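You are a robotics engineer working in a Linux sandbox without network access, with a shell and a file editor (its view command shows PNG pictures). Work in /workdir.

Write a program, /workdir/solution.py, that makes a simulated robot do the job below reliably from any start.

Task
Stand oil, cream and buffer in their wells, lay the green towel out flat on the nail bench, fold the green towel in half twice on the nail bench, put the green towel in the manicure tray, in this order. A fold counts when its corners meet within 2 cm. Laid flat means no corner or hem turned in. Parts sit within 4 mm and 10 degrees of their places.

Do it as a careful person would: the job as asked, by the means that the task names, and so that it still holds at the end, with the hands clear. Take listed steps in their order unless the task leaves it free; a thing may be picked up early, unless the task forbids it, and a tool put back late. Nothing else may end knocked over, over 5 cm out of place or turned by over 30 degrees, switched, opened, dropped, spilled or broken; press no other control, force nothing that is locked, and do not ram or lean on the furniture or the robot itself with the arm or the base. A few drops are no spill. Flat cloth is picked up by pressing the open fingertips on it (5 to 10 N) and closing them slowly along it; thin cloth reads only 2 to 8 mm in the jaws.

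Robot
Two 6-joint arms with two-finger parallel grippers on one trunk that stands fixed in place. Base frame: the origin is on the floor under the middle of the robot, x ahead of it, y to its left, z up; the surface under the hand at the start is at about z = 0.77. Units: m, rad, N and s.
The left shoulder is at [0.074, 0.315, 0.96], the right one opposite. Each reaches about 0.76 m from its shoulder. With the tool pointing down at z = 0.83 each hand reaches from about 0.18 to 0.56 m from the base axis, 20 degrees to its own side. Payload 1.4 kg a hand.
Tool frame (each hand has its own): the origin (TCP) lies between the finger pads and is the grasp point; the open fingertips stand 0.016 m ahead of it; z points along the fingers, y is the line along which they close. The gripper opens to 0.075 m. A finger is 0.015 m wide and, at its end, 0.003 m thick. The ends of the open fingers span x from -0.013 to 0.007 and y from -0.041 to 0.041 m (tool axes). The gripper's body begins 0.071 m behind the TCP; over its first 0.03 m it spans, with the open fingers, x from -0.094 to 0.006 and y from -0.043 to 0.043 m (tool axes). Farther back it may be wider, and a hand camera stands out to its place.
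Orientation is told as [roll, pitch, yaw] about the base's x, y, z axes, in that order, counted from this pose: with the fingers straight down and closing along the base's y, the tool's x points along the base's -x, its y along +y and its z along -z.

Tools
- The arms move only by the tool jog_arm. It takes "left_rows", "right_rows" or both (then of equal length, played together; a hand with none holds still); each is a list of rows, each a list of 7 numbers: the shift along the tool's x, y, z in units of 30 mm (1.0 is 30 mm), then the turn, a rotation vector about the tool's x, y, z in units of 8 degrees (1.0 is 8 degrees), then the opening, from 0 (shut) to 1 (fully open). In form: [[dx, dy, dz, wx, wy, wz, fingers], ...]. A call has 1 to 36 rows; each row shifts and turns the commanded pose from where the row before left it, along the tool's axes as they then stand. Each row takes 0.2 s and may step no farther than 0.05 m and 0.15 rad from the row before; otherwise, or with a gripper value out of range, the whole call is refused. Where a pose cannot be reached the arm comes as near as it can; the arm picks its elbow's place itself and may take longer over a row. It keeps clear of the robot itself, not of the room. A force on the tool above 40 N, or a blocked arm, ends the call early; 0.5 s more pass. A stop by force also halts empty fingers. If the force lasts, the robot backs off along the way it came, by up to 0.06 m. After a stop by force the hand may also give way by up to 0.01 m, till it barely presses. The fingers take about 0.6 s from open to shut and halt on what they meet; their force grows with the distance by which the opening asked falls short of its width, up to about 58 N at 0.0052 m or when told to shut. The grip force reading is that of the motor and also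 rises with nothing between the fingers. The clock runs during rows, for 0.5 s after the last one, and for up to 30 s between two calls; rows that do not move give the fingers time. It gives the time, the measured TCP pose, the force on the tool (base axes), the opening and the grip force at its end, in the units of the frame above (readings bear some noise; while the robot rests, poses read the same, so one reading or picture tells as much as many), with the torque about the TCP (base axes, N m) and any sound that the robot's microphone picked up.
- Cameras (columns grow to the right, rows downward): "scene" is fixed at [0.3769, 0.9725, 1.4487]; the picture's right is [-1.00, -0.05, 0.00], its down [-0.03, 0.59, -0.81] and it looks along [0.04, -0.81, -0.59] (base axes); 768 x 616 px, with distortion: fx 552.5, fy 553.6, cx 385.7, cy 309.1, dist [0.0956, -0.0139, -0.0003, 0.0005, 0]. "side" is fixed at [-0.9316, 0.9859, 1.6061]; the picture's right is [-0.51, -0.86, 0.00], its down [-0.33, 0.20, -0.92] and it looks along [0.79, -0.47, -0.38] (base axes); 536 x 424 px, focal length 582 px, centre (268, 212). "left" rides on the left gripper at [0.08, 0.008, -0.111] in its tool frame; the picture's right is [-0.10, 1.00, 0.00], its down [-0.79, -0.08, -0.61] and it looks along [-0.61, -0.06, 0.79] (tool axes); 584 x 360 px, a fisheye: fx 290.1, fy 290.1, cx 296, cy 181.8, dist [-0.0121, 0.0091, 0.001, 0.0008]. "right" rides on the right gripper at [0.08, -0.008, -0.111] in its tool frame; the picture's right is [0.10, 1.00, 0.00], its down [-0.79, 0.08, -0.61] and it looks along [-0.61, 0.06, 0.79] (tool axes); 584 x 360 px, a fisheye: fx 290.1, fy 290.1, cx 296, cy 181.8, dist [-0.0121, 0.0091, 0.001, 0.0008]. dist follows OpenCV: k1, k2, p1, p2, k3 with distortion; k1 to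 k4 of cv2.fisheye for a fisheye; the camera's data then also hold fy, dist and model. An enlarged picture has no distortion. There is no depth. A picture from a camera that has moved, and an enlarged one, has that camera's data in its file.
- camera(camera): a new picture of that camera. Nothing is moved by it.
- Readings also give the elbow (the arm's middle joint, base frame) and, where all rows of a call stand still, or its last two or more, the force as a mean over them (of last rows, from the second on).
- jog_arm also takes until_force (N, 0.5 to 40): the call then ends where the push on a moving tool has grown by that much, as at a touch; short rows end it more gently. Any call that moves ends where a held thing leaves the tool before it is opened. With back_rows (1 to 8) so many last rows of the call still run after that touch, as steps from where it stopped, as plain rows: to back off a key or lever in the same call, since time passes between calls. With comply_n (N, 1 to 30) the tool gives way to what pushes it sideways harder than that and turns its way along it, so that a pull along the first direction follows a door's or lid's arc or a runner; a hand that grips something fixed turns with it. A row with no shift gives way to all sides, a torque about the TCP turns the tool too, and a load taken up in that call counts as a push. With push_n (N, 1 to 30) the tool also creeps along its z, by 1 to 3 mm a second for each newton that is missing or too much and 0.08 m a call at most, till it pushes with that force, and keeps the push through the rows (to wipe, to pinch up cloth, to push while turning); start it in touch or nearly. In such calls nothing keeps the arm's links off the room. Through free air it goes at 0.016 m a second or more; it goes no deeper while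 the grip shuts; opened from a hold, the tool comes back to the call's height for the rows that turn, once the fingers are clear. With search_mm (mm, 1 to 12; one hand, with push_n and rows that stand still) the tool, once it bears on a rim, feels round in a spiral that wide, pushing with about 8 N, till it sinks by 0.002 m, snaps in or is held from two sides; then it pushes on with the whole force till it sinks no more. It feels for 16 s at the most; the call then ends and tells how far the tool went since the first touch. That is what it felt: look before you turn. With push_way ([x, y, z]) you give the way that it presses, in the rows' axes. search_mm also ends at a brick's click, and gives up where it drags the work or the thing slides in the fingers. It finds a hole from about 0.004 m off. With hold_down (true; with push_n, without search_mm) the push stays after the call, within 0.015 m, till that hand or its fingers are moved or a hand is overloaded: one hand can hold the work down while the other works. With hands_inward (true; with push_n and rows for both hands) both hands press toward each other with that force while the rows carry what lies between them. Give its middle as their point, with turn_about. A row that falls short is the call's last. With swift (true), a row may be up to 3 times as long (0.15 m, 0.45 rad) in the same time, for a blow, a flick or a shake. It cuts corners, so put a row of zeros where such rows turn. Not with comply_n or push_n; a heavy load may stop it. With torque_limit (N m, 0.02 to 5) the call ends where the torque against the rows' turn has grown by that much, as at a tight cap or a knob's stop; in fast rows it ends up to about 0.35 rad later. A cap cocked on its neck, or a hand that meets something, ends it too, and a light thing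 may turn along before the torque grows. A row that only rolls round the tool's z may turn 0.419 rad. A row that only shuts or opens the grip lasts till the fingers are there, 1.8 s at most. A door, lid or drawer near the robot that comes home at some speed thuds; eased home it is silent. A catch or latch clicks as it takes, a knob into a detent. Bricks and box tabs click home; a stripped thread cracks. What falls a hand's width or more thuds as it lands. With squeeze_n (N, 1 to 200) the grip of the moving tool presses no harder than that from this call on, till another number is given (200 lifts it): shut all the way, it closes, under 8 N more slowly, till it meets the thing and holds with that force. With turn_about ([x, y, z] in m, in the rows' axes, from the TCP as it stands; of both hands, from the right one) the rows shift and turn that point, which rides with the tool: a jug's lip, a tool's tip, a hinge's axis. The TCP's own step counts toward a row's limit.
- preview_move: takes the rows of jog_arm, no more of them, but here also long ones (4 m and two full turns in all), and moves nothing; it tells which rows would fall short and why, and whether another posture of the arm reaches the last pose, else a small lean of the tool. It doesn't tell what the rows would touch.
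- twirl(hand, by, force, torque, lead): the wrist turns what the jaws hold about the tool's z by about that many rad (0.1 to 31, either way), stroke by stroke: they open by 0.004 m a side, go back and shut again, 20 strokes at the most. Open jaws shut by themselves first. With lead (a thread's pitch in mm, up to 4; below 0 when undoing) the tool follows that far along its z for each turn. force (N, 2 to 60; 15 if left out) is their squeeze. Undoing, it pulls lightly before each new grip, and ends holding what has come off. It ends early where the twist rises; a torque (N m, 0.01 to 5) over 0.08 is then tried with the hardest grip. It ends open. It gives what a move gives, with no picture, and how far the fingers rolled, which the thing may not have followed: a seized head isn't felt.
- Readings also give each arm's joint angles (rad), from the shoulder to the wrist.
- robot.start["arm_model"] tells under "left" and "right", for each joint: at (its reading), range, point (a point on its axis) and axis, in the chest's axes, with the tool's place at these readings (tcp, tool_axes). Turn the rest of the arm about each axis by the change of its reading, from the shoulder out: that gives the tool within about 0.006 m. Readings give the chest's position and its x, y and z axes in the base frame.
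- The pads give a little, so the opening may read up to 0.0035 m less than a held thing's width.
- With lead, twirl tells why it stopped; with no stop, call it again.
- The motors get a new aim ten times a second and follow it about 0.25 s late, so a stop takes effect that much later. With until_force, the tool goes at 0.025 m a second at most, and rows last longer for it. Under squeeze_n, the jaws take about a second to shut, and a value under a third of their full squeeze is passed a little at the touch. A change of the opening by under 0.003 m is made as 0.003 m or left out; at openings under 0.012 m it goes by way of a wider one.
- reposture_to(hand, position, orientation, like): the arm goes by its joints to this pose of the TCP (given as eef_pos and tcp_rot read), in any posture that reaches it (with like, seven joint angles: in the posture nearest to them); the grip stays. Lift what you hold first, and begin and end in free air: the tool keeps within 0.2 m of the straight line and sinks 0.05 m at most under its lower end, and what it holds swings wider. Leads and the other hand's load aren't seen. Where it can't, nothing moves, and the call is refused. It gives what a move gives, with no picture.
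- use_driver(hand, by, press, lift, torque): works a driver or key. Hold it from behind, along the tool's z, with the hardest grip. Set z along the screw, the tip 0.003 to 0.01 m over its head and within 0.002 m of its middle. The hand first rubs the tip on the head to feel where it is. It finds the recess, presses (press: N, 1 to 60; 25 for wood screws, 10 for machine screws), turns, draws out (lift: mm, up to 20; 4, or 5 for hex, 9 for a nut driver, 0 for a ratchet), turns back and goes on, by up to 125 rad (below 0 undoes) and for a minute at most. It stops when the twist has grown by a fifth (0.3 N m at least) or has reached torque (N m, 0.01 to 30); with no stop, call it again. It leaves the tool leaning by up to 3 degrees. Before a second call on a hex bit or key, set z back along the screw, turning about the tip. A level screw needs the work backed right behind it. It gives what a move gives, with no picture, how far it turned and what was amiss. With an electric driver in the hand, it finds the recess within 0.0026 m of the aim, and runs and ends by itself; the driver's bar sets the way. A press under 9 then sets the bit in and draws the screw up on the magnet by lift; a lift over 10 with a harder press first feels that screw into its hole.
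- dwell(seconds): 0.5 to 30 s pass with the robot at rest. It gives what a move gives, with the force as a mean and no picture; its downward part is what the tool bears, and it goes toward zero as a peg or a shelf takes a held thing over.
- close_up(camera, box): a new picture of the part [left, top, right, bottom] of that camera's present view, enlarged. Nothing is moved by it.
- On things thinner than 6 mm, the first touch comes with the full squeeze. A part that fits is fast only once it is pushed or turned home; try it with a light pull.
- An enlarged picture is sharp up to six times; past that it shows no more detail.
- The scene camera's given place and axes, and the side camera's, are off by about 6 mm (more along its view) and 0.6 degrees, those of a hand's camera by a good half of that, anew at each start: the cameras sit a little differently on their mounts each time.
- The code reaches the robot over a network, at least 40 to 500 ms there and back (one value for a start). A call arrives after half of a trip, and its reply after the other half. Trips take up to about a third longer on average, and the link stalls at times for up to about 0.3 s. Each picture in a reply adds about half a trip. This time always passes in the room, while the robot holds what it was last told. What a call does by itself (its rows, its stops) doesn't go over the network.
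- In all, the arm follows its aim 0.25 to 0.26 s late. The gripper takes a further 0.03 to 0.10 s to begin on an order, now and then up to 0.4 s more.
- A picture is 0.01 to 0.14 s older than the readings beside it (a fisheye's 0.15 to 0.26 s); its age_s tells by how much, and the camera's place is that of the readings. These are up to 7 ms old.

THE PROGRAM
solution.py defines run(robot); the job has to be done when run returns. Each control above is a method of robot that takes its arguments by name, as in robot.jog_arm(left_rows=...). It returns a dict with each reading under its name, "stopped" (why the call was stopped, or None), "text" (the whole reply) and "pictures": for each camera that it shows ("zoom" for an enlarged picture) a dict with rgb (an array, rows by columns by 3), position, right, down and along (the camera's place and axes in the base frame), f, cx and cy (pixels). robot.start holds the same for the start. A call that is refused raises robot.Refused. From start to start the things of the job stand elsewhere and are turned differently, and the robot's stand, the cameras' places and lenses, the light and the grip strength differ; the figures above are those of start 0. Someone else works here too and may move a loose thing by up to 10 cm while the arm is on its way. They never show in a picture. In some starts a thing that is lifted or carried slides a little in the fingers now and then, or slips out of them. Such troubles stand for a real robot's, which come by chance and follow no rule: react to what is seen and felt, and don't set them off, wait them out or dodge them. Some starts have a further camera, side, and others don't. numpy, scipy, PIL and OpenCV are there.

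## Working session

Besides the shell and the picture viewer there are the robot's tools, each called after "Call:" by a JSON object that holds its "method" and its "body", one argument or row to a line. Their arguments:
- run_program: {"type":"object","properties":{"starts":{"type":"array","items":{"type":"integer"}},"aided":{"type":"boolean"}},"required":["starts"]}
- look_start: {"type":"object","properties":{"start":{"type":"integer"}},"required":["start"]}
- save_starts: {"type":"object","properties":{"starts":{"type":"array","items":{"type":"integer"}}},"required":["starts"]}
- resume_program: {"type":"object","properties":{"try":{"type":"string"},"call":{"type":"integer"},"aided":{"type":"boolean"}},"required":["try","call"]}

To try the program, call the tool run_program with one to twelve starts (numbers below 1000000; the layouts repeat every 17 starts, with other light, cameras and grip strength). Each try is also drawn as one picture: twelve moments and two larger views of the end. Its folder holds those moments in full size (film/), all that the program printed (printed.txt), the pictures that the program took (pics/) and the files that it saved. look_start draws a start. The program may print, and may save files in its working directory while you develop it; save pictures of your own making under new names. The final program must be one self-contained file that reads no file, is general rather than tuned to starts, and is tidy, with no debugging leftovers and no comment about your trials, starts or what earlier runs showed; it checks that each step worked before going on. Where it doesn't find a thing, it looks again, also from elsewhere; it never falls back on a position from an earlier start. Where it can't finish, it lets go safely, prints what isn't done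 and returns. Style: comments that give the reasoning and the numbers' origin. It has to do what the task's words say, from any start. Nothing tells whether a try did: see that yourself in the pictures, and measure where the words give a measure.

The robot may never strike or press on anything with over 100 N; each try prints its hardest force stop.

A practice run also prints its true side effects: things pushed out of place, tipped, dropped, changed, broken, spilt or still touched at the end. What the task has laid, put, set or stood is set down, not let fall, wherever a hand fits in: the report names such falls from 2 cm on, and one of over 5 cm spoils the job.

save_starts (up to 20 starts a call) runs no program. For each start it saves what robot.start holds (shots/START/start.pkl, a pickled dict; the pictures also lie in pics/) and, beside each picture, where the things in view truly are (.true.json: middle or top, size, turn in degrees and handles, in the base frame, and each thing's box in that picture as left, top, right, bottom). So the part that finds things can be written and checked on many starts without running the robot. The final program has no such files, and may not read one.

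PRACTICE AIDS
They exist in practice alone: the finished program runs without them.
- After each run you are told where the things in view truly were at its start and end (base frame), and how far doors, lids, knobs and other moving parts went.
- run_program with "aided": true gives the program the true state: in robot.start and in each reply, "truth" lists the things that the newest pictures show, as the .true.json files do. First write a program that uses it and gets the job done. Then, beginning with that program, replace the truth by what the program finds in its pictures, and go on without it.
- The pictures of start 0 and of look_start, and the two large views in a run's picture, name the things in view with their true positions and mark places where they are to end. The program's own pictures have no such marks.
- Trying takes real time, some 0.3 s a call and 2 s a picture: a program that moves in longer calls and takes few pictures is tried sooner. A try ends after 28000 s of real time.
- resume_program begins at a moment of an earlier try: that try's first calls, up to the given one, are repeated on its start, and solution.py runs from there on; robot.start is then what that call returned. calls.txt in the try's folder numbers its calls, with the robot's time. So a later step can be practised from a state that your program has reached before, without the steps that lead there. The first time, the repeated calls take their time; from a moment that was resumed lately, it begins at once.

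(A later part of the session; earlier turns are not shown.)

```bash
cd /workdir && cat src/a_head.py src/b_arm.py src/c_rig.py
```

```text
"""Stand oil, cream and buffer in their wells; lay the green towel flat, fold it twice, put it in the tray."""
import itertools

import cv2
import numpy as np
from scipy import ndimage
from scipy.optimize import least_squares
from scipy.spatial.transform import Rotation

BENCH_Z = 0.77      # the task's height of the bench; the calibration makes it exact
UP = np.array([0.0, 0.0, 1.0])
DOWN = np.diag([-1.0, 1.0, -1.0])   # the tool's axes at roll = pitch = yaw = 0
HANDS = ("left", "right")


class Trouble(Exception):
    """A step cannot be completed."""


def unit(v):
    v = np.asarray(v, float)
    return v / (np.linalg.norm(v, axis=-1, keepdims=True) + 1e-12)


def wrap(angle, period=2 * np.pi):
    return (angle + period / 2) % period - period / 2


def rot_x(a):
    c, s = np.cos(a), np.sin(a)
    return np.array([[1, 0, 0], [0, c, -s], [0, s, c]])


def rot_y(a):
    c, s = np.cos(a), np.sin(a)
    return np.array([[c, 0, s], [0, 1, 0], [-s, 0, c]])


def rot_z(a):
    c, s = np.cos(a), np.sin(a)
    return np.array([[c, -s, 0], [s, c, 0], [0, 0, 1]])


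def rot_vec(w):
    return Rotation.from_rotvec(w).as_matrix()


def vec_of(R):
    return Rotation.from_matrix(R).as_rotvec()


def aim(yaw=0.0, lean=0.0, roll=0.0):
    """Tool axes: rolled about the fingers' own line, leant away from the camera's side, then yawed."""
    return rot_z(yaw) @ rot_y(-lean) @ rot_z(roll) @ DOWN


def at(xy, z):
    return np.array([xy[0], xy[1], z], float)


def heading(v):
    return np.arctan2(v[1], v[0])


def way(angle):
    return np.array([np.cos(angle), np.sin(angle)])


def dist(a, b):
    return float(np.linalg.norm(np.asarray(a, float) - np.asarray(b, float)))


# ---------------------------------------------------------------------------------------------- arms

class Chain:
    """Closed-form kinematics of one arm, with its sizes taken from the robot's own arm model.

    The joints are a turret, three parallel pitch joints, a side tilt and a roll whose axis meets the tilt's.
    Angles count from: arm plane ahead, upper arm upright, each link in line with the one before it.
    """

    USED = [0, 1, 3, 4, 5, 6]   # the model lists a seventh joint that does not move

    def __init__(self, model, chest):
        point = np.array(model["point"])[self.USED] + chest
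        axis = unit(np.array(model["axis"])[self.USED])
        tcp, R = np.array(model["tcp"]) + chest, np.array(model["tool_axes"]).T
        wrist = point[5] + axis[5] * np.dot(point[4] - point[5], axis[5])
        self.base = at(point[0], point[1][2])
        self.ahead = dist(point[1][:2], point[0][:2])
        self.links = [dist(point[1], point[2]), dist(point[2], point[3]), dist(point[3], wrist)]
        self.tcp = R.T @ (tcp - wrist)
        q = self.solve(tcp, R)
        self.sign = np.sign(np.sum(self.jacobian(q)[3:].T * axis, axis=1))
        self.zero = q - self.sign * np.array(model["at"])[self.USED]
        self.low, self.high = np.sort(self.sign[:, None] * np.array(model["range"])[self.USED]
                                      + self.zero[:, None], axis=1).T

    def angles(self, readings):
        return self.sign * np.array(readings)[self.USED] + self.zero

    def frames(self, q):
        """The joints' points from the turret to the wrist, and the axes of the last link and of the tool."""
        turret = rot_z(q[0])
        points = [self.base, self.base + turret[:, 0] * self.ahead]
        for length, pitch in zip(self.links, np.cumsum(q[1:4])):
            link = turret @ rot_y(pitch)
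            points.append(points[-1] + link[:, 2] * length)
        return points, link, link @ rot_x(q[4]) @ rot_z(q[5])

    def pose(self, q):
        points, _, R = self.frames(q)
        return points[-1] + R @ self.tcp, R

    def jacobian(self, q):
        points, link, R = self.frames(q)
        axes = np.array([UP, link[:, 1], link[:, 1], link[:, 1], link[:, 0], R[:, 2]])
        levers = points[-1] + R @ self.tcp - np.array(points + points[-1:])
        return np.vstack([np.cross(axes, levers).T, axes.T])

    def solve(self, p, R):
        """Elbow-up angles for a pose; beyond the reach the elbow's angle comes out negative."""
        wrist = p - R @ self.tcp - self.base
        turret = heading(wrist)
        M = rot_z(-turret) @ R
        pitch = np.arctan2(M[0, 2], M[2, 2]) % (2 * np.pi)
        N = rot_y(-pitch) @ M
        a, b, c = self.links
        x = np.hypot(wrist[0], wrist[1]) - self.ahead - c * np.sin(pitch)
        z = wrist[2] - c * np.cos(pitch)
        cos_elbow = (x * x + z * z - a * a - b * b) / (2 * a * b)
        elbow = np.arccos(max(cos_elbow, -1.0)) if cos_elbow <= 1 else 1 - cos_elbow
        shoulder = np.arctan2(x, z) - np.arctan2(b * np.sin(elbow), a + b * np.cos(elbow))
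        return np.array([turret, shoulder, elbow, wrap(pitch - shoulder - elbow),
                         np.arctan2(-N[1, 2], N[2, 2]), np.arctan2(-N[0, 1], N[0, 0])])


class Arm:
    """One arm: what it reads, where it truly is, and what it was last told.

    The readings differ from the truth by an offset in each joint and a shift of the whole arm, both found by
    calibrate(). Friction makes each joint rest a little behind its command, on the side it came from.
    """

    PLAY = np.array([5, 17, 18, 14, 12, 11]) * 1e-3     # rad: measured lag of each joint behind its command
    SAG = np.array([0, 2, -5, 2, 0, 0]) * 1e-3          # rad: the part of that lag that gravity gives
    MARGIN = np.array([0.1, 0.1, 0.1, 0.05, 0.1, 0.06])  # rad kept from the joints' ends, room for the lead
    STRAIGHT = 0.25                                     # rad: a straighter elbow is too near the singularity

    def __init__(self, name, start):
        self.name = name
        self.side = 1 if name == "left" else -1
        self.chain = Chain(start["arm_model"][name], np.array(start["chest position"]))
        self.offset, self.shift = np.zeros(6), np.zeros(3)
        self.mount_turn, self.mount_shift = np.zeros(3), np.zeros(3)
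        self.read(start)
        self.command = self.q.copy()
        self.grip = min(self.gap / 0.075, 1.0)

    def read(self, reply):
        self.reading = (np.array(reply[self.name + "_eef_pos"]),
                        Rotation.from_euler("xyz", reply[self.name + "_tcp_rot"]).as_matrix() @ DOWN)
        self.q = self.chain.angles(reply[self.name + "_joint angles"])
        p, R = self.chain.pose(self.q)
        # The pose is read with more digits than the angles, so it refines them.
        miss = np.r_[self.reading[0] - p, 0.2 * vec_of(self.reading[1] @ R.T)]
        J = self.chain.jacobian(self.q) * np.array([1, 1, 1, 0.2, 0.2, 0.2])[:, None]
        self.q = self.q + np.linalg.solve(J.T @ J + 0.002 * np.eye(6), J.T @ miss)
        self.gap = reply[self.name + "_opening"]
        self.force = np.array(reply[self.name + "_contact_force"])

    def pose(self, q=None):
        """The true pose of the TCP."""
        p, R = self.chain.pose((self.q if q is None else q) + self.offset)
        return p + self.shift, R

    def solve(self, p, R):
        """The readings at which the TCP truly has this pose."""
        return self.chain.solve(np.asarray(p) - self.shift, R) - self.offset

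    def room(self, p, R):
        """How far (rad) the pose keeps the nearest joint from its limit; negative if it is out of reach."""
        q = self.solve(p, R)
        return min(np.min(q - self.chain.low - self.MARGIN), np.min(self.chain.high - self.MARGIN - q),
                   q[2] - self.STRAIGHT)

    def lead(self, path):
        """Commands for a path of angles: each joint is told to run ahead by its play, the way it moves."""
        ahead = np.clip(self.command - self.q - self.SAG, -1.4 * self.PLAY, 1.4 * self.PLAY)
        before, commands = self.q, []
        for q in path:
            step = q - before
            goal = np.sign(step) * np.maximum(0.85 * self.PLAY, np.sign(step) * ahead)
            ahead = ahead + np.clip(goal - ahead, -8 * abs(step), 8 * abs(step))
            commands.append(self.limited(q + ahead + self.SAG))
            before = q
        return commands

    def limited(self, q):
        return np.clip(q, np.maximum(self.chain.low + 0.015, [-9, -9, 0.12, -9, -9, -9]), self.chain.high - 0.015)

    def row(self, q0, q1, grip):
        (p0, R0), (p1, R1) = self.chain.pose(q0), self.chain.pose(q1)
        return [*(R0.T @ (p1 - p0) / 0.03).tolist(), *(np.degrees(vec_of(R0.T @ R1)) / 8).tolist(), float(grip)]


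class Rig:
    """Both arms and the cameras, in true base coordinates."""

    ROW_TIME = 0.2

    def __init__(self, robot):
        self.robot = robot
        self.left, self.right = self.arms = [Arm(name, robot.start) for name in HANDS]
        self.scene_turn, self.scene_shift = np.zeros(3), np.zeros(3)
        self.scene_frame = View(robot.start["pictures"]["scene"])
        self.reply = robot.start

    def other(self, arm):
        return self.right if arm is self.left else self.left

    def take(self, reply):
        self.reply = reply
        for arm in self.arms:
            arm.read(reply)

    def play(self, commands, grips=None, **options):
        """Send joint commands, one per row. Returns None, or why the call ended early."""
        count = max(len(c) for c in commands.values())
        plan = {arm: [arm.command] + list(c) + [c[-1]] * (count - len(c)) for arm, c in commands.items()}
        rows = {arm: [] for arm in plan}
        ends = []
        for k in range(count):
            # A row may be 0.05 m and 0.15 rad long; both hands' rows are split alike to stay in step.
            whole = [arm.row(qs[k], qs[k + 1], 0) for arm, qs in plan.items()]
            parts = int(max(max(np.linalg.norm(r[:3]) * 0.03 / 0.047, np.linalg.norm(r[3:6]) * 8 / 8.2)
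                            for r in whole)) + 1
            for part in range(parts):
                ends.append({arm: qs[k] + (qs[k + 1] - qs[k]) * (part + 1) / parts for arm, qs in plan.items()})
                for arm, qs in plan.items():
                    grip = grips[arm][k] if grips and arm in grips else arm.grip
                    rows[arm].append(arm.row(qs[k] + (qs[k + 1] - qs[k]) * part / parts, ends[-1][arm], grip))
        for first in range(0, len(ends), 36):
            last = min(first + 36, len(ends))
            self.take(self.robot.jog_arm(**{arm.name + "_rows": r[first:last] for arm, r in rows.items()}, **options))
            short = [value for key, value in self.reply.items() if "out of reach" in key]
            for arm in plan:
                arm.command, arm.grip = ends[last - 1][arm], rows[arm][last - 1][6]
            if self.reply["stopped"] or short:
                # The robot has put the command back to about where the tool is.
                for arm in plan:
                    arm.command = arm.q + arm.SAG
                log("stopped:", self.reply["stopped"] or short)
                return self.reply["stopped"] or short[0]
        return None

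    def follow(self, paths, rest=1, free=True, **options):
        """Run paths of joint angles, one set per row, with the lead that cancels friction."""
        commands = {arm: arm.lead(list(path) + [path[-1]] * rest) for arm, path in paths.items()}
        before = {arm: arm.q for arm in paths}
        stopped = self.play(commands, **options)
        if free and not stopped:
            for arm, path in paths.items():
                # A joint that ended in a clear move rests one play behind its command. That tells where the
                # command really is, which stops and pushes change without saying by how much.
                step = path[-1] - ([before[arm]] + list(path))[max(len(path) - 3, 0)]
                likely = arm.q + arm.SAG + np.sign(step) * arm.PLAY
                arm.command = arm.command + 0.6 * (abs(step) > 0.02) * (likely - arm.command)
        return stopped

    def move(self, goals, speed=0.2, joints=False, **options):
        """Move to a pose (position, axes), or through a list of poses, for each arm in goals, in step."""
        goals = {arm: [arm.pose()] + (goal if isinstance(goal, list) else [goal]) for arm, goal in goals.items()}
        legs = max(len(g) for g in goals.values()) - 1
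        goals = {arm: g + [g[-1]] * (legs + 1 - len(g)) for arm, g in goals.items()}
        lengths = [max(max(dist(g[k][0], g[k + 1][0]), 0.3 * np.linalg.norm(vec_of(g[k][1].T @ g[k + 1][1])))
                       for g in goals.values()) + 1e-6 for k in range(legs)]
        marks = np.r_[0, np.cumsum(lengths)]
        count = int(np.ceil(marks[-1] / (speed * self.ROW_TIME)))
        paths = {arm: [] for arm in goals}
        for s in np.interp(np.linspace(0, marks[-1], count + 1)[1:], marks, np.arange(legs + 1)):
            k = min(int(s), legs - 1)
            for arm, g in goals.items():
                (p0, R0), (p1, R1), t = g[k], g[k + 1], s - k
                if joints:
                    q = (1 - t) * arm.solve(p0, R0) + t * arm.solve(p1, R1)
                else:
                    q = arm.solve((1 - t) * np.asarray(p0) + t * np.asarray(p1), R0 @ rot_vec(t * vec_of(R0.T @ R1)))
                paths[arm].append(q)
        for arm, path in paths.items():
            beyond = max(np.abs(arm.limited(q) - q).max() for q in path)
            if beyond > 0.06:
                raise Trouble("a pose is out of the %s arm's reach" % arm.name)
            paths[arm] = [arm.limited(q) for q in path]
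        return self.follow(paths, **options)

    def settle(self, goals, within=0.002, tries=4):
        """Repeat small corrections until each tool is within this distance of its goal."""
        for _ in range(tries):
            off = {arm: goal for arm, goal in goals.items() if dist(arm.pose()[0], goal[0]) > within}
            if not off or self.move(off, speed=0.1):
                return

    def fingers(self, openings, rows=1, **options):
        """Set the fingers (1 is fully open) over so many rows, without moving."""
        return self.play({arm: [arm.command] * rows for arm in openings},
                         {arm: np.linspace(arm.grip, to, rows + 1)[1:] for arm, to in openings.items()}, **options)

    def park(self, *arms):
        """Swing the arms out to the sides, behind the bench's front edge, where they hide nothing."""
        goals = {}
        for arm in arms or self.arms:
            goal = np.array([0.2, 0.53 * arm.side, 1.02]), aim(0.9 * arm.side, 0.25)
            if dist(arm.pose()[0], goal[0]) > 0.03:
                goals[arm] = goal
        if goals:
            self.travel(goals)

    def travel(self, goals, height=0.97, **options):
        """Go to far poses by way of a height that clears everything on the bench in front of the mirror."""
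        paths = {}
        for arm, (p1, R1) in goals.items():
            p0, R0 = arm.pose()
            paths[arm] = [self.raised(arm, p0, R0, height), self.raised(arm, p1, R1, height), (p1, R1)]
        return self.move(paths, joints=True, speed=0.22, **options)

    @staticmethod
    def raised(arm, p, R, height):
        """The pose lifted to a height; leant outward and drawn in as far as the arm needs to get there."""
        if p[2] >= height:
            return p, R
        out = at(unit((p - arm.chain.base)[:2]), 0)
        for more in np.linspace(0, 1, 21):
            for back in np.linspace(0, 0.1 * more, 3):
                pose = at(p, height) - back * out, rot_vec(more * np.cross(out, UP)) @ R
                if arm.room(*pose) > 0:
                    return pose
        return p, R

    def look(self, arm=None, at_points=None):
        """A picture from an arm's camera or the scene camera, enlarged to these points if some are given."""
        name = arm.name if arm else "scene"
        if at_points is None:
            picture = self.robot.camera(camera=name)["pictures"][name]
        else:
            frame = self.placed(self.scene_frame.copy(), None) if arm is None else self.hand_frame(arm)
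            uv, size = frame.project(at_points), np.array(frame.rgb.shape[1::-1])
            low, high = np.clip(uv.min(0), 0, size - 60), np.clip(uv.max(0), 60, size)
            box = [int(low[0]), int(low[1]), int(high[0]), int(high[1])]
            picture = self.robot.close_up(camera=name, box=box)["pictures"]["zoom"]
        return self.placed(View(picture), arm)

    def hand_frame(self, arm):
        """The view that the arm's camera has now, without taking a picture."""
        start = self.robot.start
        view = View(start["pictures"][arm.name])
        p, R = Arm(arm.name, start).reading
        view.p, view.R = arm.reading[0] + arm.reading[1] @ R.T @ (view.p - p), arm.reading[1] @ R.T @ view.R
        return self.placed(view, arm)

    def placed(self, view, arm):
        """Put a picture's camera where the calibration says it truly is."""
        view.arm = arm
        if arm is None:
            view.given = view.p, view.R
        else:
            p, R = arm.reading
            view.q, view.given = arm.q, (R.T @ (view.p - p), R.T @ view.R)
        view.p, view.R = self.camera_pose(view)
        return view

    def camera_pose(self, view):
        p, R = view.given
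        if view.arm is None:
            return p + self.scene_shift, rot_vec(self.scene_turn) @ R
        tcp, axes = view.arm.pose(view.q)
        return tcp + axes @ (p + view.arm.mount_shift), axes @ rot_vec(view.arm.mount_turn) @ R
```

```bash
cd /workdir && cat src/d_view.py src/e_tray.py src/f_cal.py
```

```text
# ------------------------------------------------------------------------------------------- pictures

class View:
    """A picture with its camera: p is the camera's place, the columns of R are its right, down and along."""

    def __init__(self, picture):
        self.picture, self.rgb = picture, picture["rgb"]
        self.p = np.array(picture["position"], float)
        self.R = Rotation.from_matrix(np.array([picture[k] for k in ("right", "down", "along")]).T).as_matrix()
        self.f = np.array([picture["f"], picture.get("fy", picture["f"])])
        self.c = np.array([picture["cx"], picture["cy"]])
        self.model, self.k = picture.get("model"), picture.get("dist")

    def copy(self):
        return View(self.picture)

    def pixels(self, c):
        """Pixels of points given in the camera's own axes."""
        k = self.k
        if self.model == "fisheye":
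            r = np.hypot(c[..., 0], c[..., 1]) + 1e-12
            t = np.arctan2(r, c[..., 2])
            t2 = t * t
            xy = c[..., :2] * (t * (1 + t2 * (k[0] + t2 * (k[1] + t2 * (k[2] + t2 * k[3])))) / r)[..., None]
        else:
            xy = c[..., :2] / np.maximum(c[..., 2:], 1e-6)
            if self.model == "radial":
                x, y = xy[..., 0], xy[..., 1]
                r2 = np.minimum(x * x + y * y, 2.0)
                g = 1 + r2 * (k[0] + r2 * (k[1] + r2 * k[4]))
                xy = np.stack([x * g + 2 * k[2] * x * y + k[3] * (r2 + 2 * x * x),
                               y * g + k[2] * (r2 + 2 * y * y) + 2 * k[3] * x * y], -1)
        return xy * self.f + self.c

    def project(self, points):
        return self.pixels((np.asarray(points, float) - self.p) @ self.R)

    def rays(self, uv):
        """Unit directions, in base axes, of the rays through pixels."""
        goal = (np.asarray(uv, float) - self.c) / self.f
        xy = goal.copy()
        for _ in range(8):
            if self.model == "fisheye":
                t = np.linalg.norm(xy, axis=-1, keepdims=True)
                c = np.concatenate([unit(xy) * np.sin(t), np.cos(t)], -1)
            else:
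                c = np.concatenate([xy, np.ones_like(xy[..., :1])], -1)
            xy = xy + goal - (self.pixels(c) - self.c) / self.f
        return unit(c) @ self.R.T

    def on_level(self, uv, z):
        """Where the rays through pixels meet the level z."""
        d = self.rays(uv)
        return self.p + d * (z - self.p[2]) / d[..., 2:]

    def sees(self, points, border=0):
        uv, size = self.project(points), np.array(self.rgb.shape[1::-1])
        return np.all((uv >= border) & (uv <= size - 1 - border), axis=-1)


def sample(image, uv, outside=0.0):
    """Bilinear values of an image at an array of pixels."""
    uv = np.clip(uv, -1e4, 1e4).astype(np.float32)
    shape, count = uv.shape[:-1], uv[..., 0].size
    flat = np.concatenate([uv.reshape(-1, 2), np.zeros((-count % 1024, 2), np.float32)]).reshape(-1, 1024, 2)
    values = cv2.remap(image, flat, None, cv2.INTER_LINEAR, borderMode=cv2.BORDER_CONSTANT,
                       borderValue=(outside,) * 4)
    return values.reshape((-1,) + image.shape[2:])[:count].reshape(shape + image.shape[2:])


def blurred(image, sigma):
    return cv2.GaussianBlur(image.astype(np.float32), (0, 0), sigma)


class Plan:
    """A grid on a level, for maps as seen from above: rows run along x, columns along y."""

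    def __init__(self, low, high, step):
        self.low, self.step = np.array(low, float), step
        self.xy = np.stack(np.meshgrid(np.arange(low[0], high[0], step), np.arange(low[1], high[1], step),
                                       indexing="ij"), -1)
        self.shape = self.xy.shape[:2]

    def points(self, z):
        return np.concatenate([self.xy, np.full(self.shape + (1,), z)], -1)

    def draw(self, view, image, z, outside=0.0):
        return sample(image, view.project(self.points(z)), outside)

    def place(self, cells):
        """Base x, y of cells given as (row, column)."""
        return self.low + np.asarray(cells, float) * self.step

    def value(self, image, xy, outside=0.0):
        return sample(image.astype(np.float32), ((np.asarray(xy)[..., :2] - self.low) / self.step)[..., ::-1], outside)


# ----------------------------------------------------------------------------------------------- tray

class Tray:
    """The manicure tray: its place, and the edges of its top face, measured in enlarged pictures.

    Its own x runs along the row of wells, its y from the open part to the wells; z = 0 is the top face.
    """

    TOP, FLOOR = BENCH_Z + 0.022, BENCH_Z + 0.006
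    HALF = np.array([0.136, 0.138])
    OPEN_MIDDLE, OPEN_HALF = np.array([0.0, -0.030]), np.array([0.130, 0.102])
    WELLS = {"oil": (-0.085, 0.105), "cream": (0.0, 0.105), "buffer": (0.0875, 0.105)}
    WELL_HALF = {"oil": 0.016, "cream": 0.024, "buffer": 0.0135}

    def __init__(self, xy, yaw):
        self.p, self.yaw = at(xy, self.TOP), yaw
        self.R = rot_z(yaw)

    def to_base(self, own):
        own = np.asarray(own, float)
        return self.p + (at(own, 0) if own.shape == (2,) else own) @ self.R.T

    def to_own(self, xy):
        return (np.asarray(xy)[..., :2] - self.p[:2]) @ self.R[:2, :2]

    def box(self, margin, height=0.0):
        return self.to_base([[sx * (self.HALF[0] + margin), sy * (self.HALF[1] + margin), z]
                             for sx in (-1, 1) for sy in (-1, 1) for z in (0, height)])

    @classmethod
    def edges(cls):
        """Points on the top face's edges, and at each the direction into the face."""
        points, inward = [], []

        def rectangle(middle, half, sign, step):
            for axis, end in itertools.product((0, 1), (-1, 1)):
                normal = np.eye(2)[axis] * end
                for s in np.arange(-half[1 - axis] + step, half[1 - axis] - step / 2, step):
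                    points.append(np.asarray(middle) + normal * half[axis] + np.eye(2)[1 - axis] * s)
                    inward.append(sign * normal)

        rectangle((0, 0), cls.HALF, -1, 0.005)
        rectangle(cls.OPEN_MIDDLE, cls.OPEN_HALF, 1, 0.005)
        rectangle(cls.WELLS["buffer"], [cls.WELL_HALF["buffer"]] * 2, 1, 0.002)
        for name in ("oil", "cream"):
            for angle in np.arange(0, 2 * np.pi, 0.002 / cls.WELL_HALF[name]):
                points.append(cls.WELLS[name] + cls.WELL_HALF[name] * way(angle))
                inward.append(way(angle))
        return tuple(np.c_[np.array(a), np.zeros(len(a))] for a in (points, inward))


TRAY_EDGE, TRAY_INWARD = Tray.edges()


def paleness(view, sigma):
    """High on the tray's top face, which is brighter than its walls and less red than the bench; NaN off wood."""
    r, g, b = np.moveaxis(blurred(view.rgb, sigma) + 8, -1, 0)
    wood = (r > 1.04 * b) & (g > 0.98 * b) & (r > 0.95 * g) & (r > 50)
    return np.where(wood, 2 * np.log(g) - np.log(r), np.nan).astype(np.float32)


def edge_support(inside, outside):
    """How well pairs of samples on the two sides of the model's edges agree with it, from 0 to 1."""
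    return np.nansum(np.clip(inside - outside, -0.15, 0.25), -1) / (0.25 * inside.shape[-1])


def search_tray(view):
    """The best place for the tray anywhere on the bench, to about 2 mm and 1 degree, and its support."""
    plan = Plan((0.1, -0.5), (0.95, 0.85), 0.002)
    image = plan.draw(view, paleness(view, 0.7), Tray.TOP, np.nan)
    # For each of 16 directions, a map of the step that an edge facing that way would have here.
    cells = np.stack(np.indices(plan.shape)[::-1], -1).astype(float)
    steps = [np.nan_to_num(np.clip(sample(image, cells + 1.3 * way(a)[::-1], np.nan)
                                   - sample(image, cells - 1.6 * way(a)[::-1], np.nan), -0.15, 0.25))
             for a in np.arange(16) * np.pi / 8]
    reach = 100
    rows, columns = plan.shape[0] - 2 * reach, plan.shape[1] - 2 * reach
    best = (-1.0, None)
    for yaw in np.radians(np.arange(0, 360, 2)):
        R = rot_z(yaw)
        total = np.zeros((rows, columns), np.float32)
        for point, inward in zip(TRAY_EDGE[::3] @ R.T, TRAY_INWARD[::3] @ R.T):
            i, j = np.round(point[:2] / plan.step).astype(int) + reach
            total += steps[int(round(heading(inward) / (np.pi / 8))) % 16][i:i + rows, j:j + columns]
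        cell = np.unravel_index(np.argmax(total), total.shape)
        if total[cell] > best[0]:
            best = total[cell], Tray(plan.place(np.add(cell, reach)), yaw)
    return best[1], best[0] / (0.25 * len(TRAY_EDGE[::3]))


def match_edges(view, image, points, inward, reach):
    """Near each edge point, the pixel where the image rises most along `inward`: pixels, normals, weights."""
    uv = view.project(points)
    normal = unit(view.project(points + 1e-4 * np.cross(inward, UP)) - uv)[:, ::-1] * [1, -1]
    normal *= np.sign(np.sum(normal * (view.project(points + 1e-4 * inward) - uv), 1))[:, None]
    offsets = np.arange(-reach - 1, reach + 1.01, 0.25)
    profile = sample(image, uv[:, None] + offsets[None, :, None] * normal[:, None], np.nan)
    rise, offsets = np.nan_to_num(profile[:, 8:] - profile[:, :-8]), offsets[4:-4]
    peak = np.zeros(rise.shape, bool)
    peak[:, 1:-1] = (rise[:, 1:-1] >= rise[:, :-2]) & (rise[:, 1:-1] > rise[:, 2:])
    best = np.argmax(peak * np.minimum(rise, 0.3) * np.exp(-0.5 * (offsets / reach) ** 2), 1)
    strength = (peak * rise)[np.arange(len(uv)), best] * np.isfinite(profile).all(1)
    return uv + offsets[best][:, None] * normal, normal, np.minimum(strength / 0.15, 1) * (strength > 0.04)


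def fit_camera(view, tray, reaches=(5, 3, 2, 2), turn=0.05, shift=0.02):
    """Move the camera till the tray's edges fit the picture, starting this far off at the most.

    Returns how many edge points fit, and the information matrix of the camera's turn and shift (base axes).
    """
    image = paleness(view, 0.8)
    points, inward = tray.to_base(TRAY_EDGE), TRAY_INWARD @ tray.R.T
    for reach in reaches:
        uv, normal, weight = match_edges(view, image, points, inward, reach)

        def misses(x):
            seen = view.pixels((points - view.p - x[3:]) @ (rot_vec(x[:3]) @ view.R))
            return np.r_[weight * np.sum((seen - uv) * normal, 1), 0.3 * x[:3] / turn, 0.3 * x[3:] / shift]

        fit = least_squares(misses, np.zeros(6), loss="cauchy", f_scale=0.15 * reach + 0.1,
                            x_scale=[1, 1, 1, 0.3, 0.3, 0.3], max_nfev=12)
        view.R, view.p = rot_vec(fit.x[:3]) @ view.R, view.p + fit.x[3:]
    good = (weight > 0) & (abs(fit.fun[:-6]) < 0.6 * weight)
    # Neighbouring points share their errors, so each counts as 1 px rather than the 0.3 px it scatters.
    return int(good.sum()), fit.jac[:-6].T @ fit.jac[:-6]


def search_camera(view, tray, turn, shift):
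    """Fit a hand camera whose pose is still off by up to this turn and shift, from several first guesses."""
    image = paleness(view, 1.5)
    pairs = [tray.to_base(TRAY_EDGE[::3] + d * TRAY_INWARD[::3]) for d in (0.0025, -0.003)]
    pivot = tray.p - view.p
    rng = np.random.default_rng(0)
    # A guess turns the view (which slides the picture) and swings the camera round the tray (which warps it).
    grid = np.arange(-turn, turn + 1e-6, 0.012)
    turns = rot_vec(np.array([[a, b, 0] for a in grid for b in grid]) @ view.R.T)
    guesses = []
    for k in range(24):
        swing = rot_vec(rng.normal(size=3) * turn / 3 * (k > 0))
        p = tray.p - swing @ pivot + unit(pivot) * rng.normal() * shift / 3 * (k > 0)
        axes = turns @ swing @ view.R
        support = edge_support(*[sample(image, view.pixels((points - p) @ axes), np.nan) for points in pairs])
        guesses.append((support.max(), p, axes[np.argmax(support)]))
    fits = []
    for _, view.p, view.R in sorted(guesses, key=lambda g: -g[0])[:4]:
        fits.append(fit_camera(view, tray) + (view.p, view.R))
    count, information, view.p, view.R = max(fits, key=lambda f: f[0])
    return count, information


# ---------------------------------------------------------------------------------------- calibration

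class Calibration:
    """Brings both arms and the scene camera into one frame, from what each camera sees of the tray."""

    # Expected sizes (rad, m). Arm: six joint offsets, shift, then turn and shift of the camera on its mount.
    ARM = [0.006, 0.008, 0.014, 0.04, 0.03, 0.03] + [0.012, 0.008, 0.005] + [0.006] * 3 + [0.003] * 3
    SCENE = [0.012] * 3 + [0.008] * 3
    TRAY = [0.1, 0.1, 0.1]

    def __init__(self, rig, tray):
        self.rig, self.first, self.tray = rig, tray, tray
        self.sizes = np.array(self.ARM * 2 + self.SCENE + self.TRAY)
        self.x = np.zeros(len(self.sizes))
        self.seen = []

    def apply(self, x):
        for arm, part in zip(self.rig.arms, (x[:15], x[15:30])):
            arm.offset, arm.shift, arm.mount_turn, arm.mount_shift = np.split(part, [6, 9, 12])
        self.rig.scene_turn, self.rig.scene_shift = x[30:33], x[33:36]
        self.tray = Tray(self.first.p[:2] + x[36:38], self.first.yaw + x[38])

    def add(self, view, information):
        """Take in a view whose pose has been fitted to the tray as it is now believed to stand."""
        # What the joint model leaves unexplained from pose to pose: about 0.15 degrees and 0.7 mm.
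        spread = np.linalg.inv(information + 1e-3 * np.eye(6)) + np.diag([0.0025] * 3 + [0.0007] * 3) ** 2
        self.seen.append((view, self.tray, view.p, view.R, np.linalg.cholesky(np.linalg.inv(spread)).T))
        self.solve()

    def misses(self, x):
        self.apply(x)
        parts = []
        for view, tray, p_seen, R_seen, weight in self.seen:
            p, R = self.rig.camera_pose(view)
            back = tray.R @ self.tray.R.T
            parts.append(weight @ np.r_[vec_of(back @ R @ R_seen.T), tray.p + back @ (p - self.tray.p) - p_seen])
        return np.array(parts)

    def solve(self):
        fit = least_squares(lambda u: np.r_[self.misses(u * self.sizes).ravel(), u], self.x / self.sizes,
                            max_nfev=8)
        self.x = fit.x * self.sizes
        self.worst = np.linalg.norm(self.misses(self.x), axis=1)
```

```bash
cd /workdir && cat src/x_dev.py src/x_run.py tools.py
```

```text
import pickle, time
np.set_printoptions(precision=4,suppress=True,linewidth=200)
RIG=[None]; LOG=[]
def log(*a):
    with open('log.txt','a') as f: print('%6.1f'%(RIG[0].reply.get('time',0) if RIG[0] else 0),*a,file=f)
def mm(v): return np.round(np.asarray(v)*1000,1)
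def true(name,rig=None):
    for t in (rig or RIG[0]).reply.get('truth',[]):
        if t['name']==name and 'top' not in t: return t
def keep(name,obj): pickle.dump(obj,open(name+'.pkl','wb'))
def cal_state(rig): return [(a.offset,a.shift,a.mount_turn,a.mount_shift) for a in rig.arms],rig.scene_turn,rig.scene_shift
T0=time.time()
def log(*a):
    with open('log.txt','a') as f: print('%6.1f %4d'%(RIG[0].reply.get('time',0) if RIG[0] else 0,time.time()-T0),*a,file=f)
import os
def dev_calibrate(rig):
    """calibrate, or take it from the cache of this very start (development only)"""
    L,R=rig.arms
    key='/workdir/cache/%s.pkl'%('_'.join('%.4f'%v for v in rig.robot.start['pictures']['scene']['position']))
    if os.path.exists(key):
        st,tp,ty=pickle.load(open(key,'rb'))
        for a,s in zip(rig.arms,st[0]): a.offset,a.shift,a.mount_turn,a.mount_shift=s
        rig.scene_turn,rig.scene_shift=st[1:]; log('cached'); return Tray(tp[:2],ty)
    rig.park()
    v=rig.look(); tray,s=search_tray(v)
    cal=Calibration(rig,tray)
    v=rig.look(None,tray.box(0.02,0.09)); n,info=search_camera(v,tray,0.015,0.01); cal.add(v,info)
    x,y=tray.p[:2]; d=np.radians
    poses=[(L,(-0.04,0,0.97),0,12),(L,(-0.04,-0.07,0.96),45,15),(L,(-0.08,-0.28,0.95),5,15),
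      (R,(-0.03,-0.2,0.96),50,15),(R,(0.0,-0.22,0.93),15,30),(R,(-0.08,-0.3,0.95),75,10)]
    last=None
    for arm,(dx,dy,z),yaw,lean in poses:
        p=np.array([x+dx,y+dy,z])
        for more in range(0,40,3):
            Rt=aim(d(yaw),d(lean+more))
            if arm.room(p,Rt)>0: break
        else: log('skip'); continue
        if last and last is not arm: rig.park(last)
        rig.travel({arm:(p,Rt)},rest=2)
        v=rig.look(arm)
        n,info=search_camera(v,cal.tray,*((0.2,0.03) if last is not arm else (0.06,0.012))); last=arm
        cal.add(v,info)
    log('  worst',cal.worst.round(1))
    # development: put the frame's origin on the true tray, so that true positions can be used
    T=true('manicure tray')
    if T:
        e=at(np.array(T['centre'][:2])-cal.tray.p[:2],0)
        for a in rig.arms: a.shift=a.shift+e
        rig.scene_shift=rig.scene_shift+e; cal.tray=Tray(T['centre'][:2],cal.tray.yaw)
    st=(cal_state(rig),cal.tray.p,cal.tray.yaw); keep('cal',st)
    try: pickle.dump(st,open(key,'wb'))
    except Exception as e: log('no cache',e)
    return cal.tray
def corners(rig=None): return np.array(true('green towel',rig)['own_corners'])
def tw(): t=true('green towel'); return str(t['own_corners'])+' open %.2f'%t['lies_open']
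def snap(rig,tag,arm=None,pts=None):
    v=rig.look(arm,pts)
    t=true('green towel')
    LOG.append(dict(tag=tag,cam=arm.name if arm else 'scene',pic=v.picture,p=v.p,R=v.R,towel=t,poses=[a.pose() for a in rig.arms]))
    pickle.dump(LOG[-1],open('s%02d_%s.pkl'%(len(LOG),tag),'wb')); return v
D=np.radians
def orient(arm,p,yaw=None,lean0=0,maxlean=90):
    """least lean that reaches p; yaw None: radial"""
    rad=heading(p-arm.chain.base)
    ys=[rad] if yaw is None else [rad+wrap(yaw-rad,np.pi)+np.sign(-wrap(yaw-rad,np.pi))*D(k) for k in range(0,90,10)]
    for y in ys:
        for l in range(int(lean0),maxlean+1,2):
            if arm.room(p,aim(y,D(l)))>0.03 and (p[2]>0.85 or arm.room(p+[0,0,0.05],aim(y,D(l)))>0): return aim(y,D(l))
    raise Trouble('reach %s %s'%(arm.name,p))
def tipz(R): return max(-(R@[x,0,0.016])[2] for x in(-0.004,0.003))
def pinch(rig,goals,opening=0.5,press=0.008,tag=None):
    G={}
    for arm,(xy,yaw) in goals.items():
        R=orient(arm,at(xy,0.785),yaw,0,42); G[arm]=(at(np.array(xy)-0.016*R[:2,2],BENCH_Z+tipz(R)),R)
        arm.grip=opening
    up={a:(p+[0,0,0.05],R) for a,(p,R) in G.items()}
    rig.travel(up,height=0.9)
    rig.move({a:(p+[0,0,0.012],R) for a,(p,R) in G.items()},speed=0.1)
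    rig.settle({a:(p+[0,0,0.012],R) for a,(p,R) in G.items()},0.003,2)
    rig.move({a:(p-[0,0,press-0.004],R) for a,(p,R) in G.items()},speed=0.06,free=False)
    for a in G: log(' press',a.name,mm(a.pose()[0]-G[a][0]),a.force,'lean %.0f'%np.degrees(np.arccos(-G[a][1][2,2])))
    if tag:
        for a in G: snap(rig,tag+'pre',a)
    while rig.fingers({a:0 for a in G},rows=6): pass
    if tag:
        for a in G: snap(rig,tag+'shut',a)
    rig.move(up,speed=0.1)
    log(' pinched',[(a.name,a.gap) for a in G],tw())
    return G
def hang(rig,arm,p):
    p0,R0=arm.pose(); mid=at(p0,1.0)
    rig.move({arm:[(mid,orient(arm,mid,None,20)),(p,orient(arm,p))]},speed=0.2,joints=True,rest=4); log(' hang',arm.gap,tw())
def release(rig,*arms):
    rig.fingers({a:0.5 for a in arms},rows=3); 
    rig.move({a:(a.pose()[0]+[0,0,0.06],a.pose()[1]) for a in arms}); rig.park(*arms)
def draglay(rig,arm,end):
    p0,R0=arm.pose(); low=corners()[:,2].min(); p1=p0-[0,0,low-0.775]; e=at(end,0.795)
    pts=[p1+(e-p1)*t for t in(0,0.25,0.5,0.75,1)]
    rig.move({arm:[(p,orient(arm,p,None,l)) for p,l in zip(pts,(60,50,40,25,10))]},speed=0.15); release(rig,arm); log(' laid',tw())
def run(robot):
    rig=RIG[0]=Rig(robot); L,R=rig.arms
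    bench=[t for t in robot.start['truth'] if t['name']=='nail bench'][0]['top']; fx=bench[0]-0.215
    tray=dev_calibrate(rig); yc=(tray.p[1]-0.14+bench[1]-0.26)/2
    box=np.array([[fx+a,yc+b,0.77] for a in(-0.03,0.45) for b in(-0.3,0.28)])
    rig.park(L)
    mid=np.array(true('green towel')['centre'])
    pinch(rig,{R:(mid[:2]-[0.02,0],None)},0.7,-0.005)
    hang(rig,R,np.array([fx+0.15,yc+0.12,1.18])); low=np.argmin(corners()[:,2])
    draglay(rig,R,(fx+0.15,yc-0.2)); snap(rig,'lay1',None,box)
    c=corners(); mid=np.array(true('green towel')['centre']); d=unit(mid[:2]-c[low,:2])
    pinch(rig,{L:(c[low,:2]+0.025*d,heading(d)+np.pi/2)},0.5,tag='c1')
    P=np.array([fx+0.15,yc-0.15,1.22]); hang(rig,L,np.array([fx+0.15,yc+0.05,1.22]))
    snap(rig,'hang1',None,np.array([[fx+0.15+a,yc+0.05+b,z] for a in(-.2,.2) for b in(-.1,.1) for z in(0.8,1.25)]))
    snap(rig,'hang1h',L)
    rig.travel({R:(np.array([0.25,yc-0.2,1.05]),aim(D(50),D(45)))}); snap(rig,'hang1r',R); rig.park(R)
    rig.move({L:(P,orient(L,P))},rest=3)
    draglay(rig,L,(fx+0.17,yc+0.2)); snap(rig,'lay2',None,box)
    c=corners(); a=c[low,:2]; b=c[(low+2)%4,:2]; d=unit(b-a)
    pinch(rig,{L:(a+0.025*d,heading(d)),R:(b-0.025*d,heading(d))},0.5,tag='c2')
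    w=0.185; x=fx+0.25
    rig.move({L:(np.array([x,yc+w,1.06]),aim(D(-20),D(45))),R:(np.array([x,yc-w,1.06]),aim(D(20),D(45)))},rest=4); log('tent',L.force,R.force,tw())
    snap(rig,'tent',None,np.array([[x+a,yc+b,z] for a in(-.2,.2) for b in(-.2,.2) for z in(0.8,1.1)])); snap(rig,'tentL',L)
    rig.move({a:[(np.array([x,yc+a.side*w,0.98]),aim(D(-20*a.side),D(40))),(np.array([fx+0.04,yc+a.side*w,0.795]),aim(D(-20*a.side),D(5)))] for a in rig.arms},speed=0.15)
    release(rig,L,R); log('tri',tw()); snap(rig,'tri',None,box)
import json, pickle, numpy as np, cv2, glob, os
from PIL import Image
def loadpic(path):
    d=json.load(open(path[:-4]+'.json'))
    d={k:(np.array(v) if isinstance(v,list) else v) for k,v in d.items()}
    d['rgb']=np.array(Image.open(path).convert('RGB'))
    return d
def start(i): return pickle.load(open(f'/workdir/shots/{i}/start.pkl','rb'))
def truth(i):
    t=json.load(open(f'/workdir/shots/{i}/pics/000_scene.true.json'))['things']
    return tdict(t)
def tdict(t):
    o={}
    for th in t:
        o[th['name']+('_top' if 'top' in th else '')]=th
    return o
def proj(p,X):
    X=np.asarray(X,float); sh=X.shape[:-1]; X=X.reshape(-1,3)
    R=np.array([p['right'],p['down'],p['along']]); c=(X-p['position'])@R.T
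    m=p.get('model'); 
    if m=='fisheye':
        r=np.hypot(c[:,0],c[:,1]); th=np.arctan2(r,c[:,2]); k=p['dist']
        td=th*(1+k[0]*th**2+k[1]*th**4+k[2]*th**6+k[3]*th**8); x=c[:,0]/r*td; y=c[:,1]/r*td
    else:
        x=c[:,0]/c[:,2]; y=c[:,1]/c[:,2]
        if m=='radial':
            k=p['dist']; r2=x*x+y*y; g=1+k[0]*r2+k[1]*r2**2+k[4]*r2**3
            x,y=x*g+2*k[2]*x*y+k[3]*(r2+2*x*x), y*g+k[2]*(r2+2*y*y)+2*k[3]*x*y
    return np.stack([p['f']*x+p['cx'],p.get('fy',p['f'])*y+p['cy']],-1).reshape(sh+(2,))
def rectify(p,x0,x1,y0,y1,z,res):
    # picture as seen from the robot: up = +x, left = +y
    xs=np.arange(x1,x0,-res); ys=np.arange(y1,y0,-res)
    X,Y=np.meshgrid(xs,ys,indexing='ij')
    uv=proj(p,np.stack([X,Y,np.full_like(X,z)],-1)).astype(np.float32)
    return cv2.remap(p['rgb'],uv[...,0],uv[...,1],cv2.INTER_LINEAR)
def save(im,name): Image.fromarray(im).save('/workdir/v/'+name)
def grid(ims,cols,size=None):
    if size: ims=[cv2.resize(i,size,interpolation=cv2.INTER_AREA) for i in ims]
    h=max(i.shape[0] for i in ims); w=max(i.shape[1] for i in ims)
    rows=(len(ims)+cols-1)//cols
    W=np.zeros((rows*h,cols*w,3),np.uint8)
    for k,i in enumerate(ims): W[(k//cols)*h:(k//cols)*h+i.shape[0],(k%cols)*w:(k%cols)*w+i.shape[1]]=i
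    return W
```

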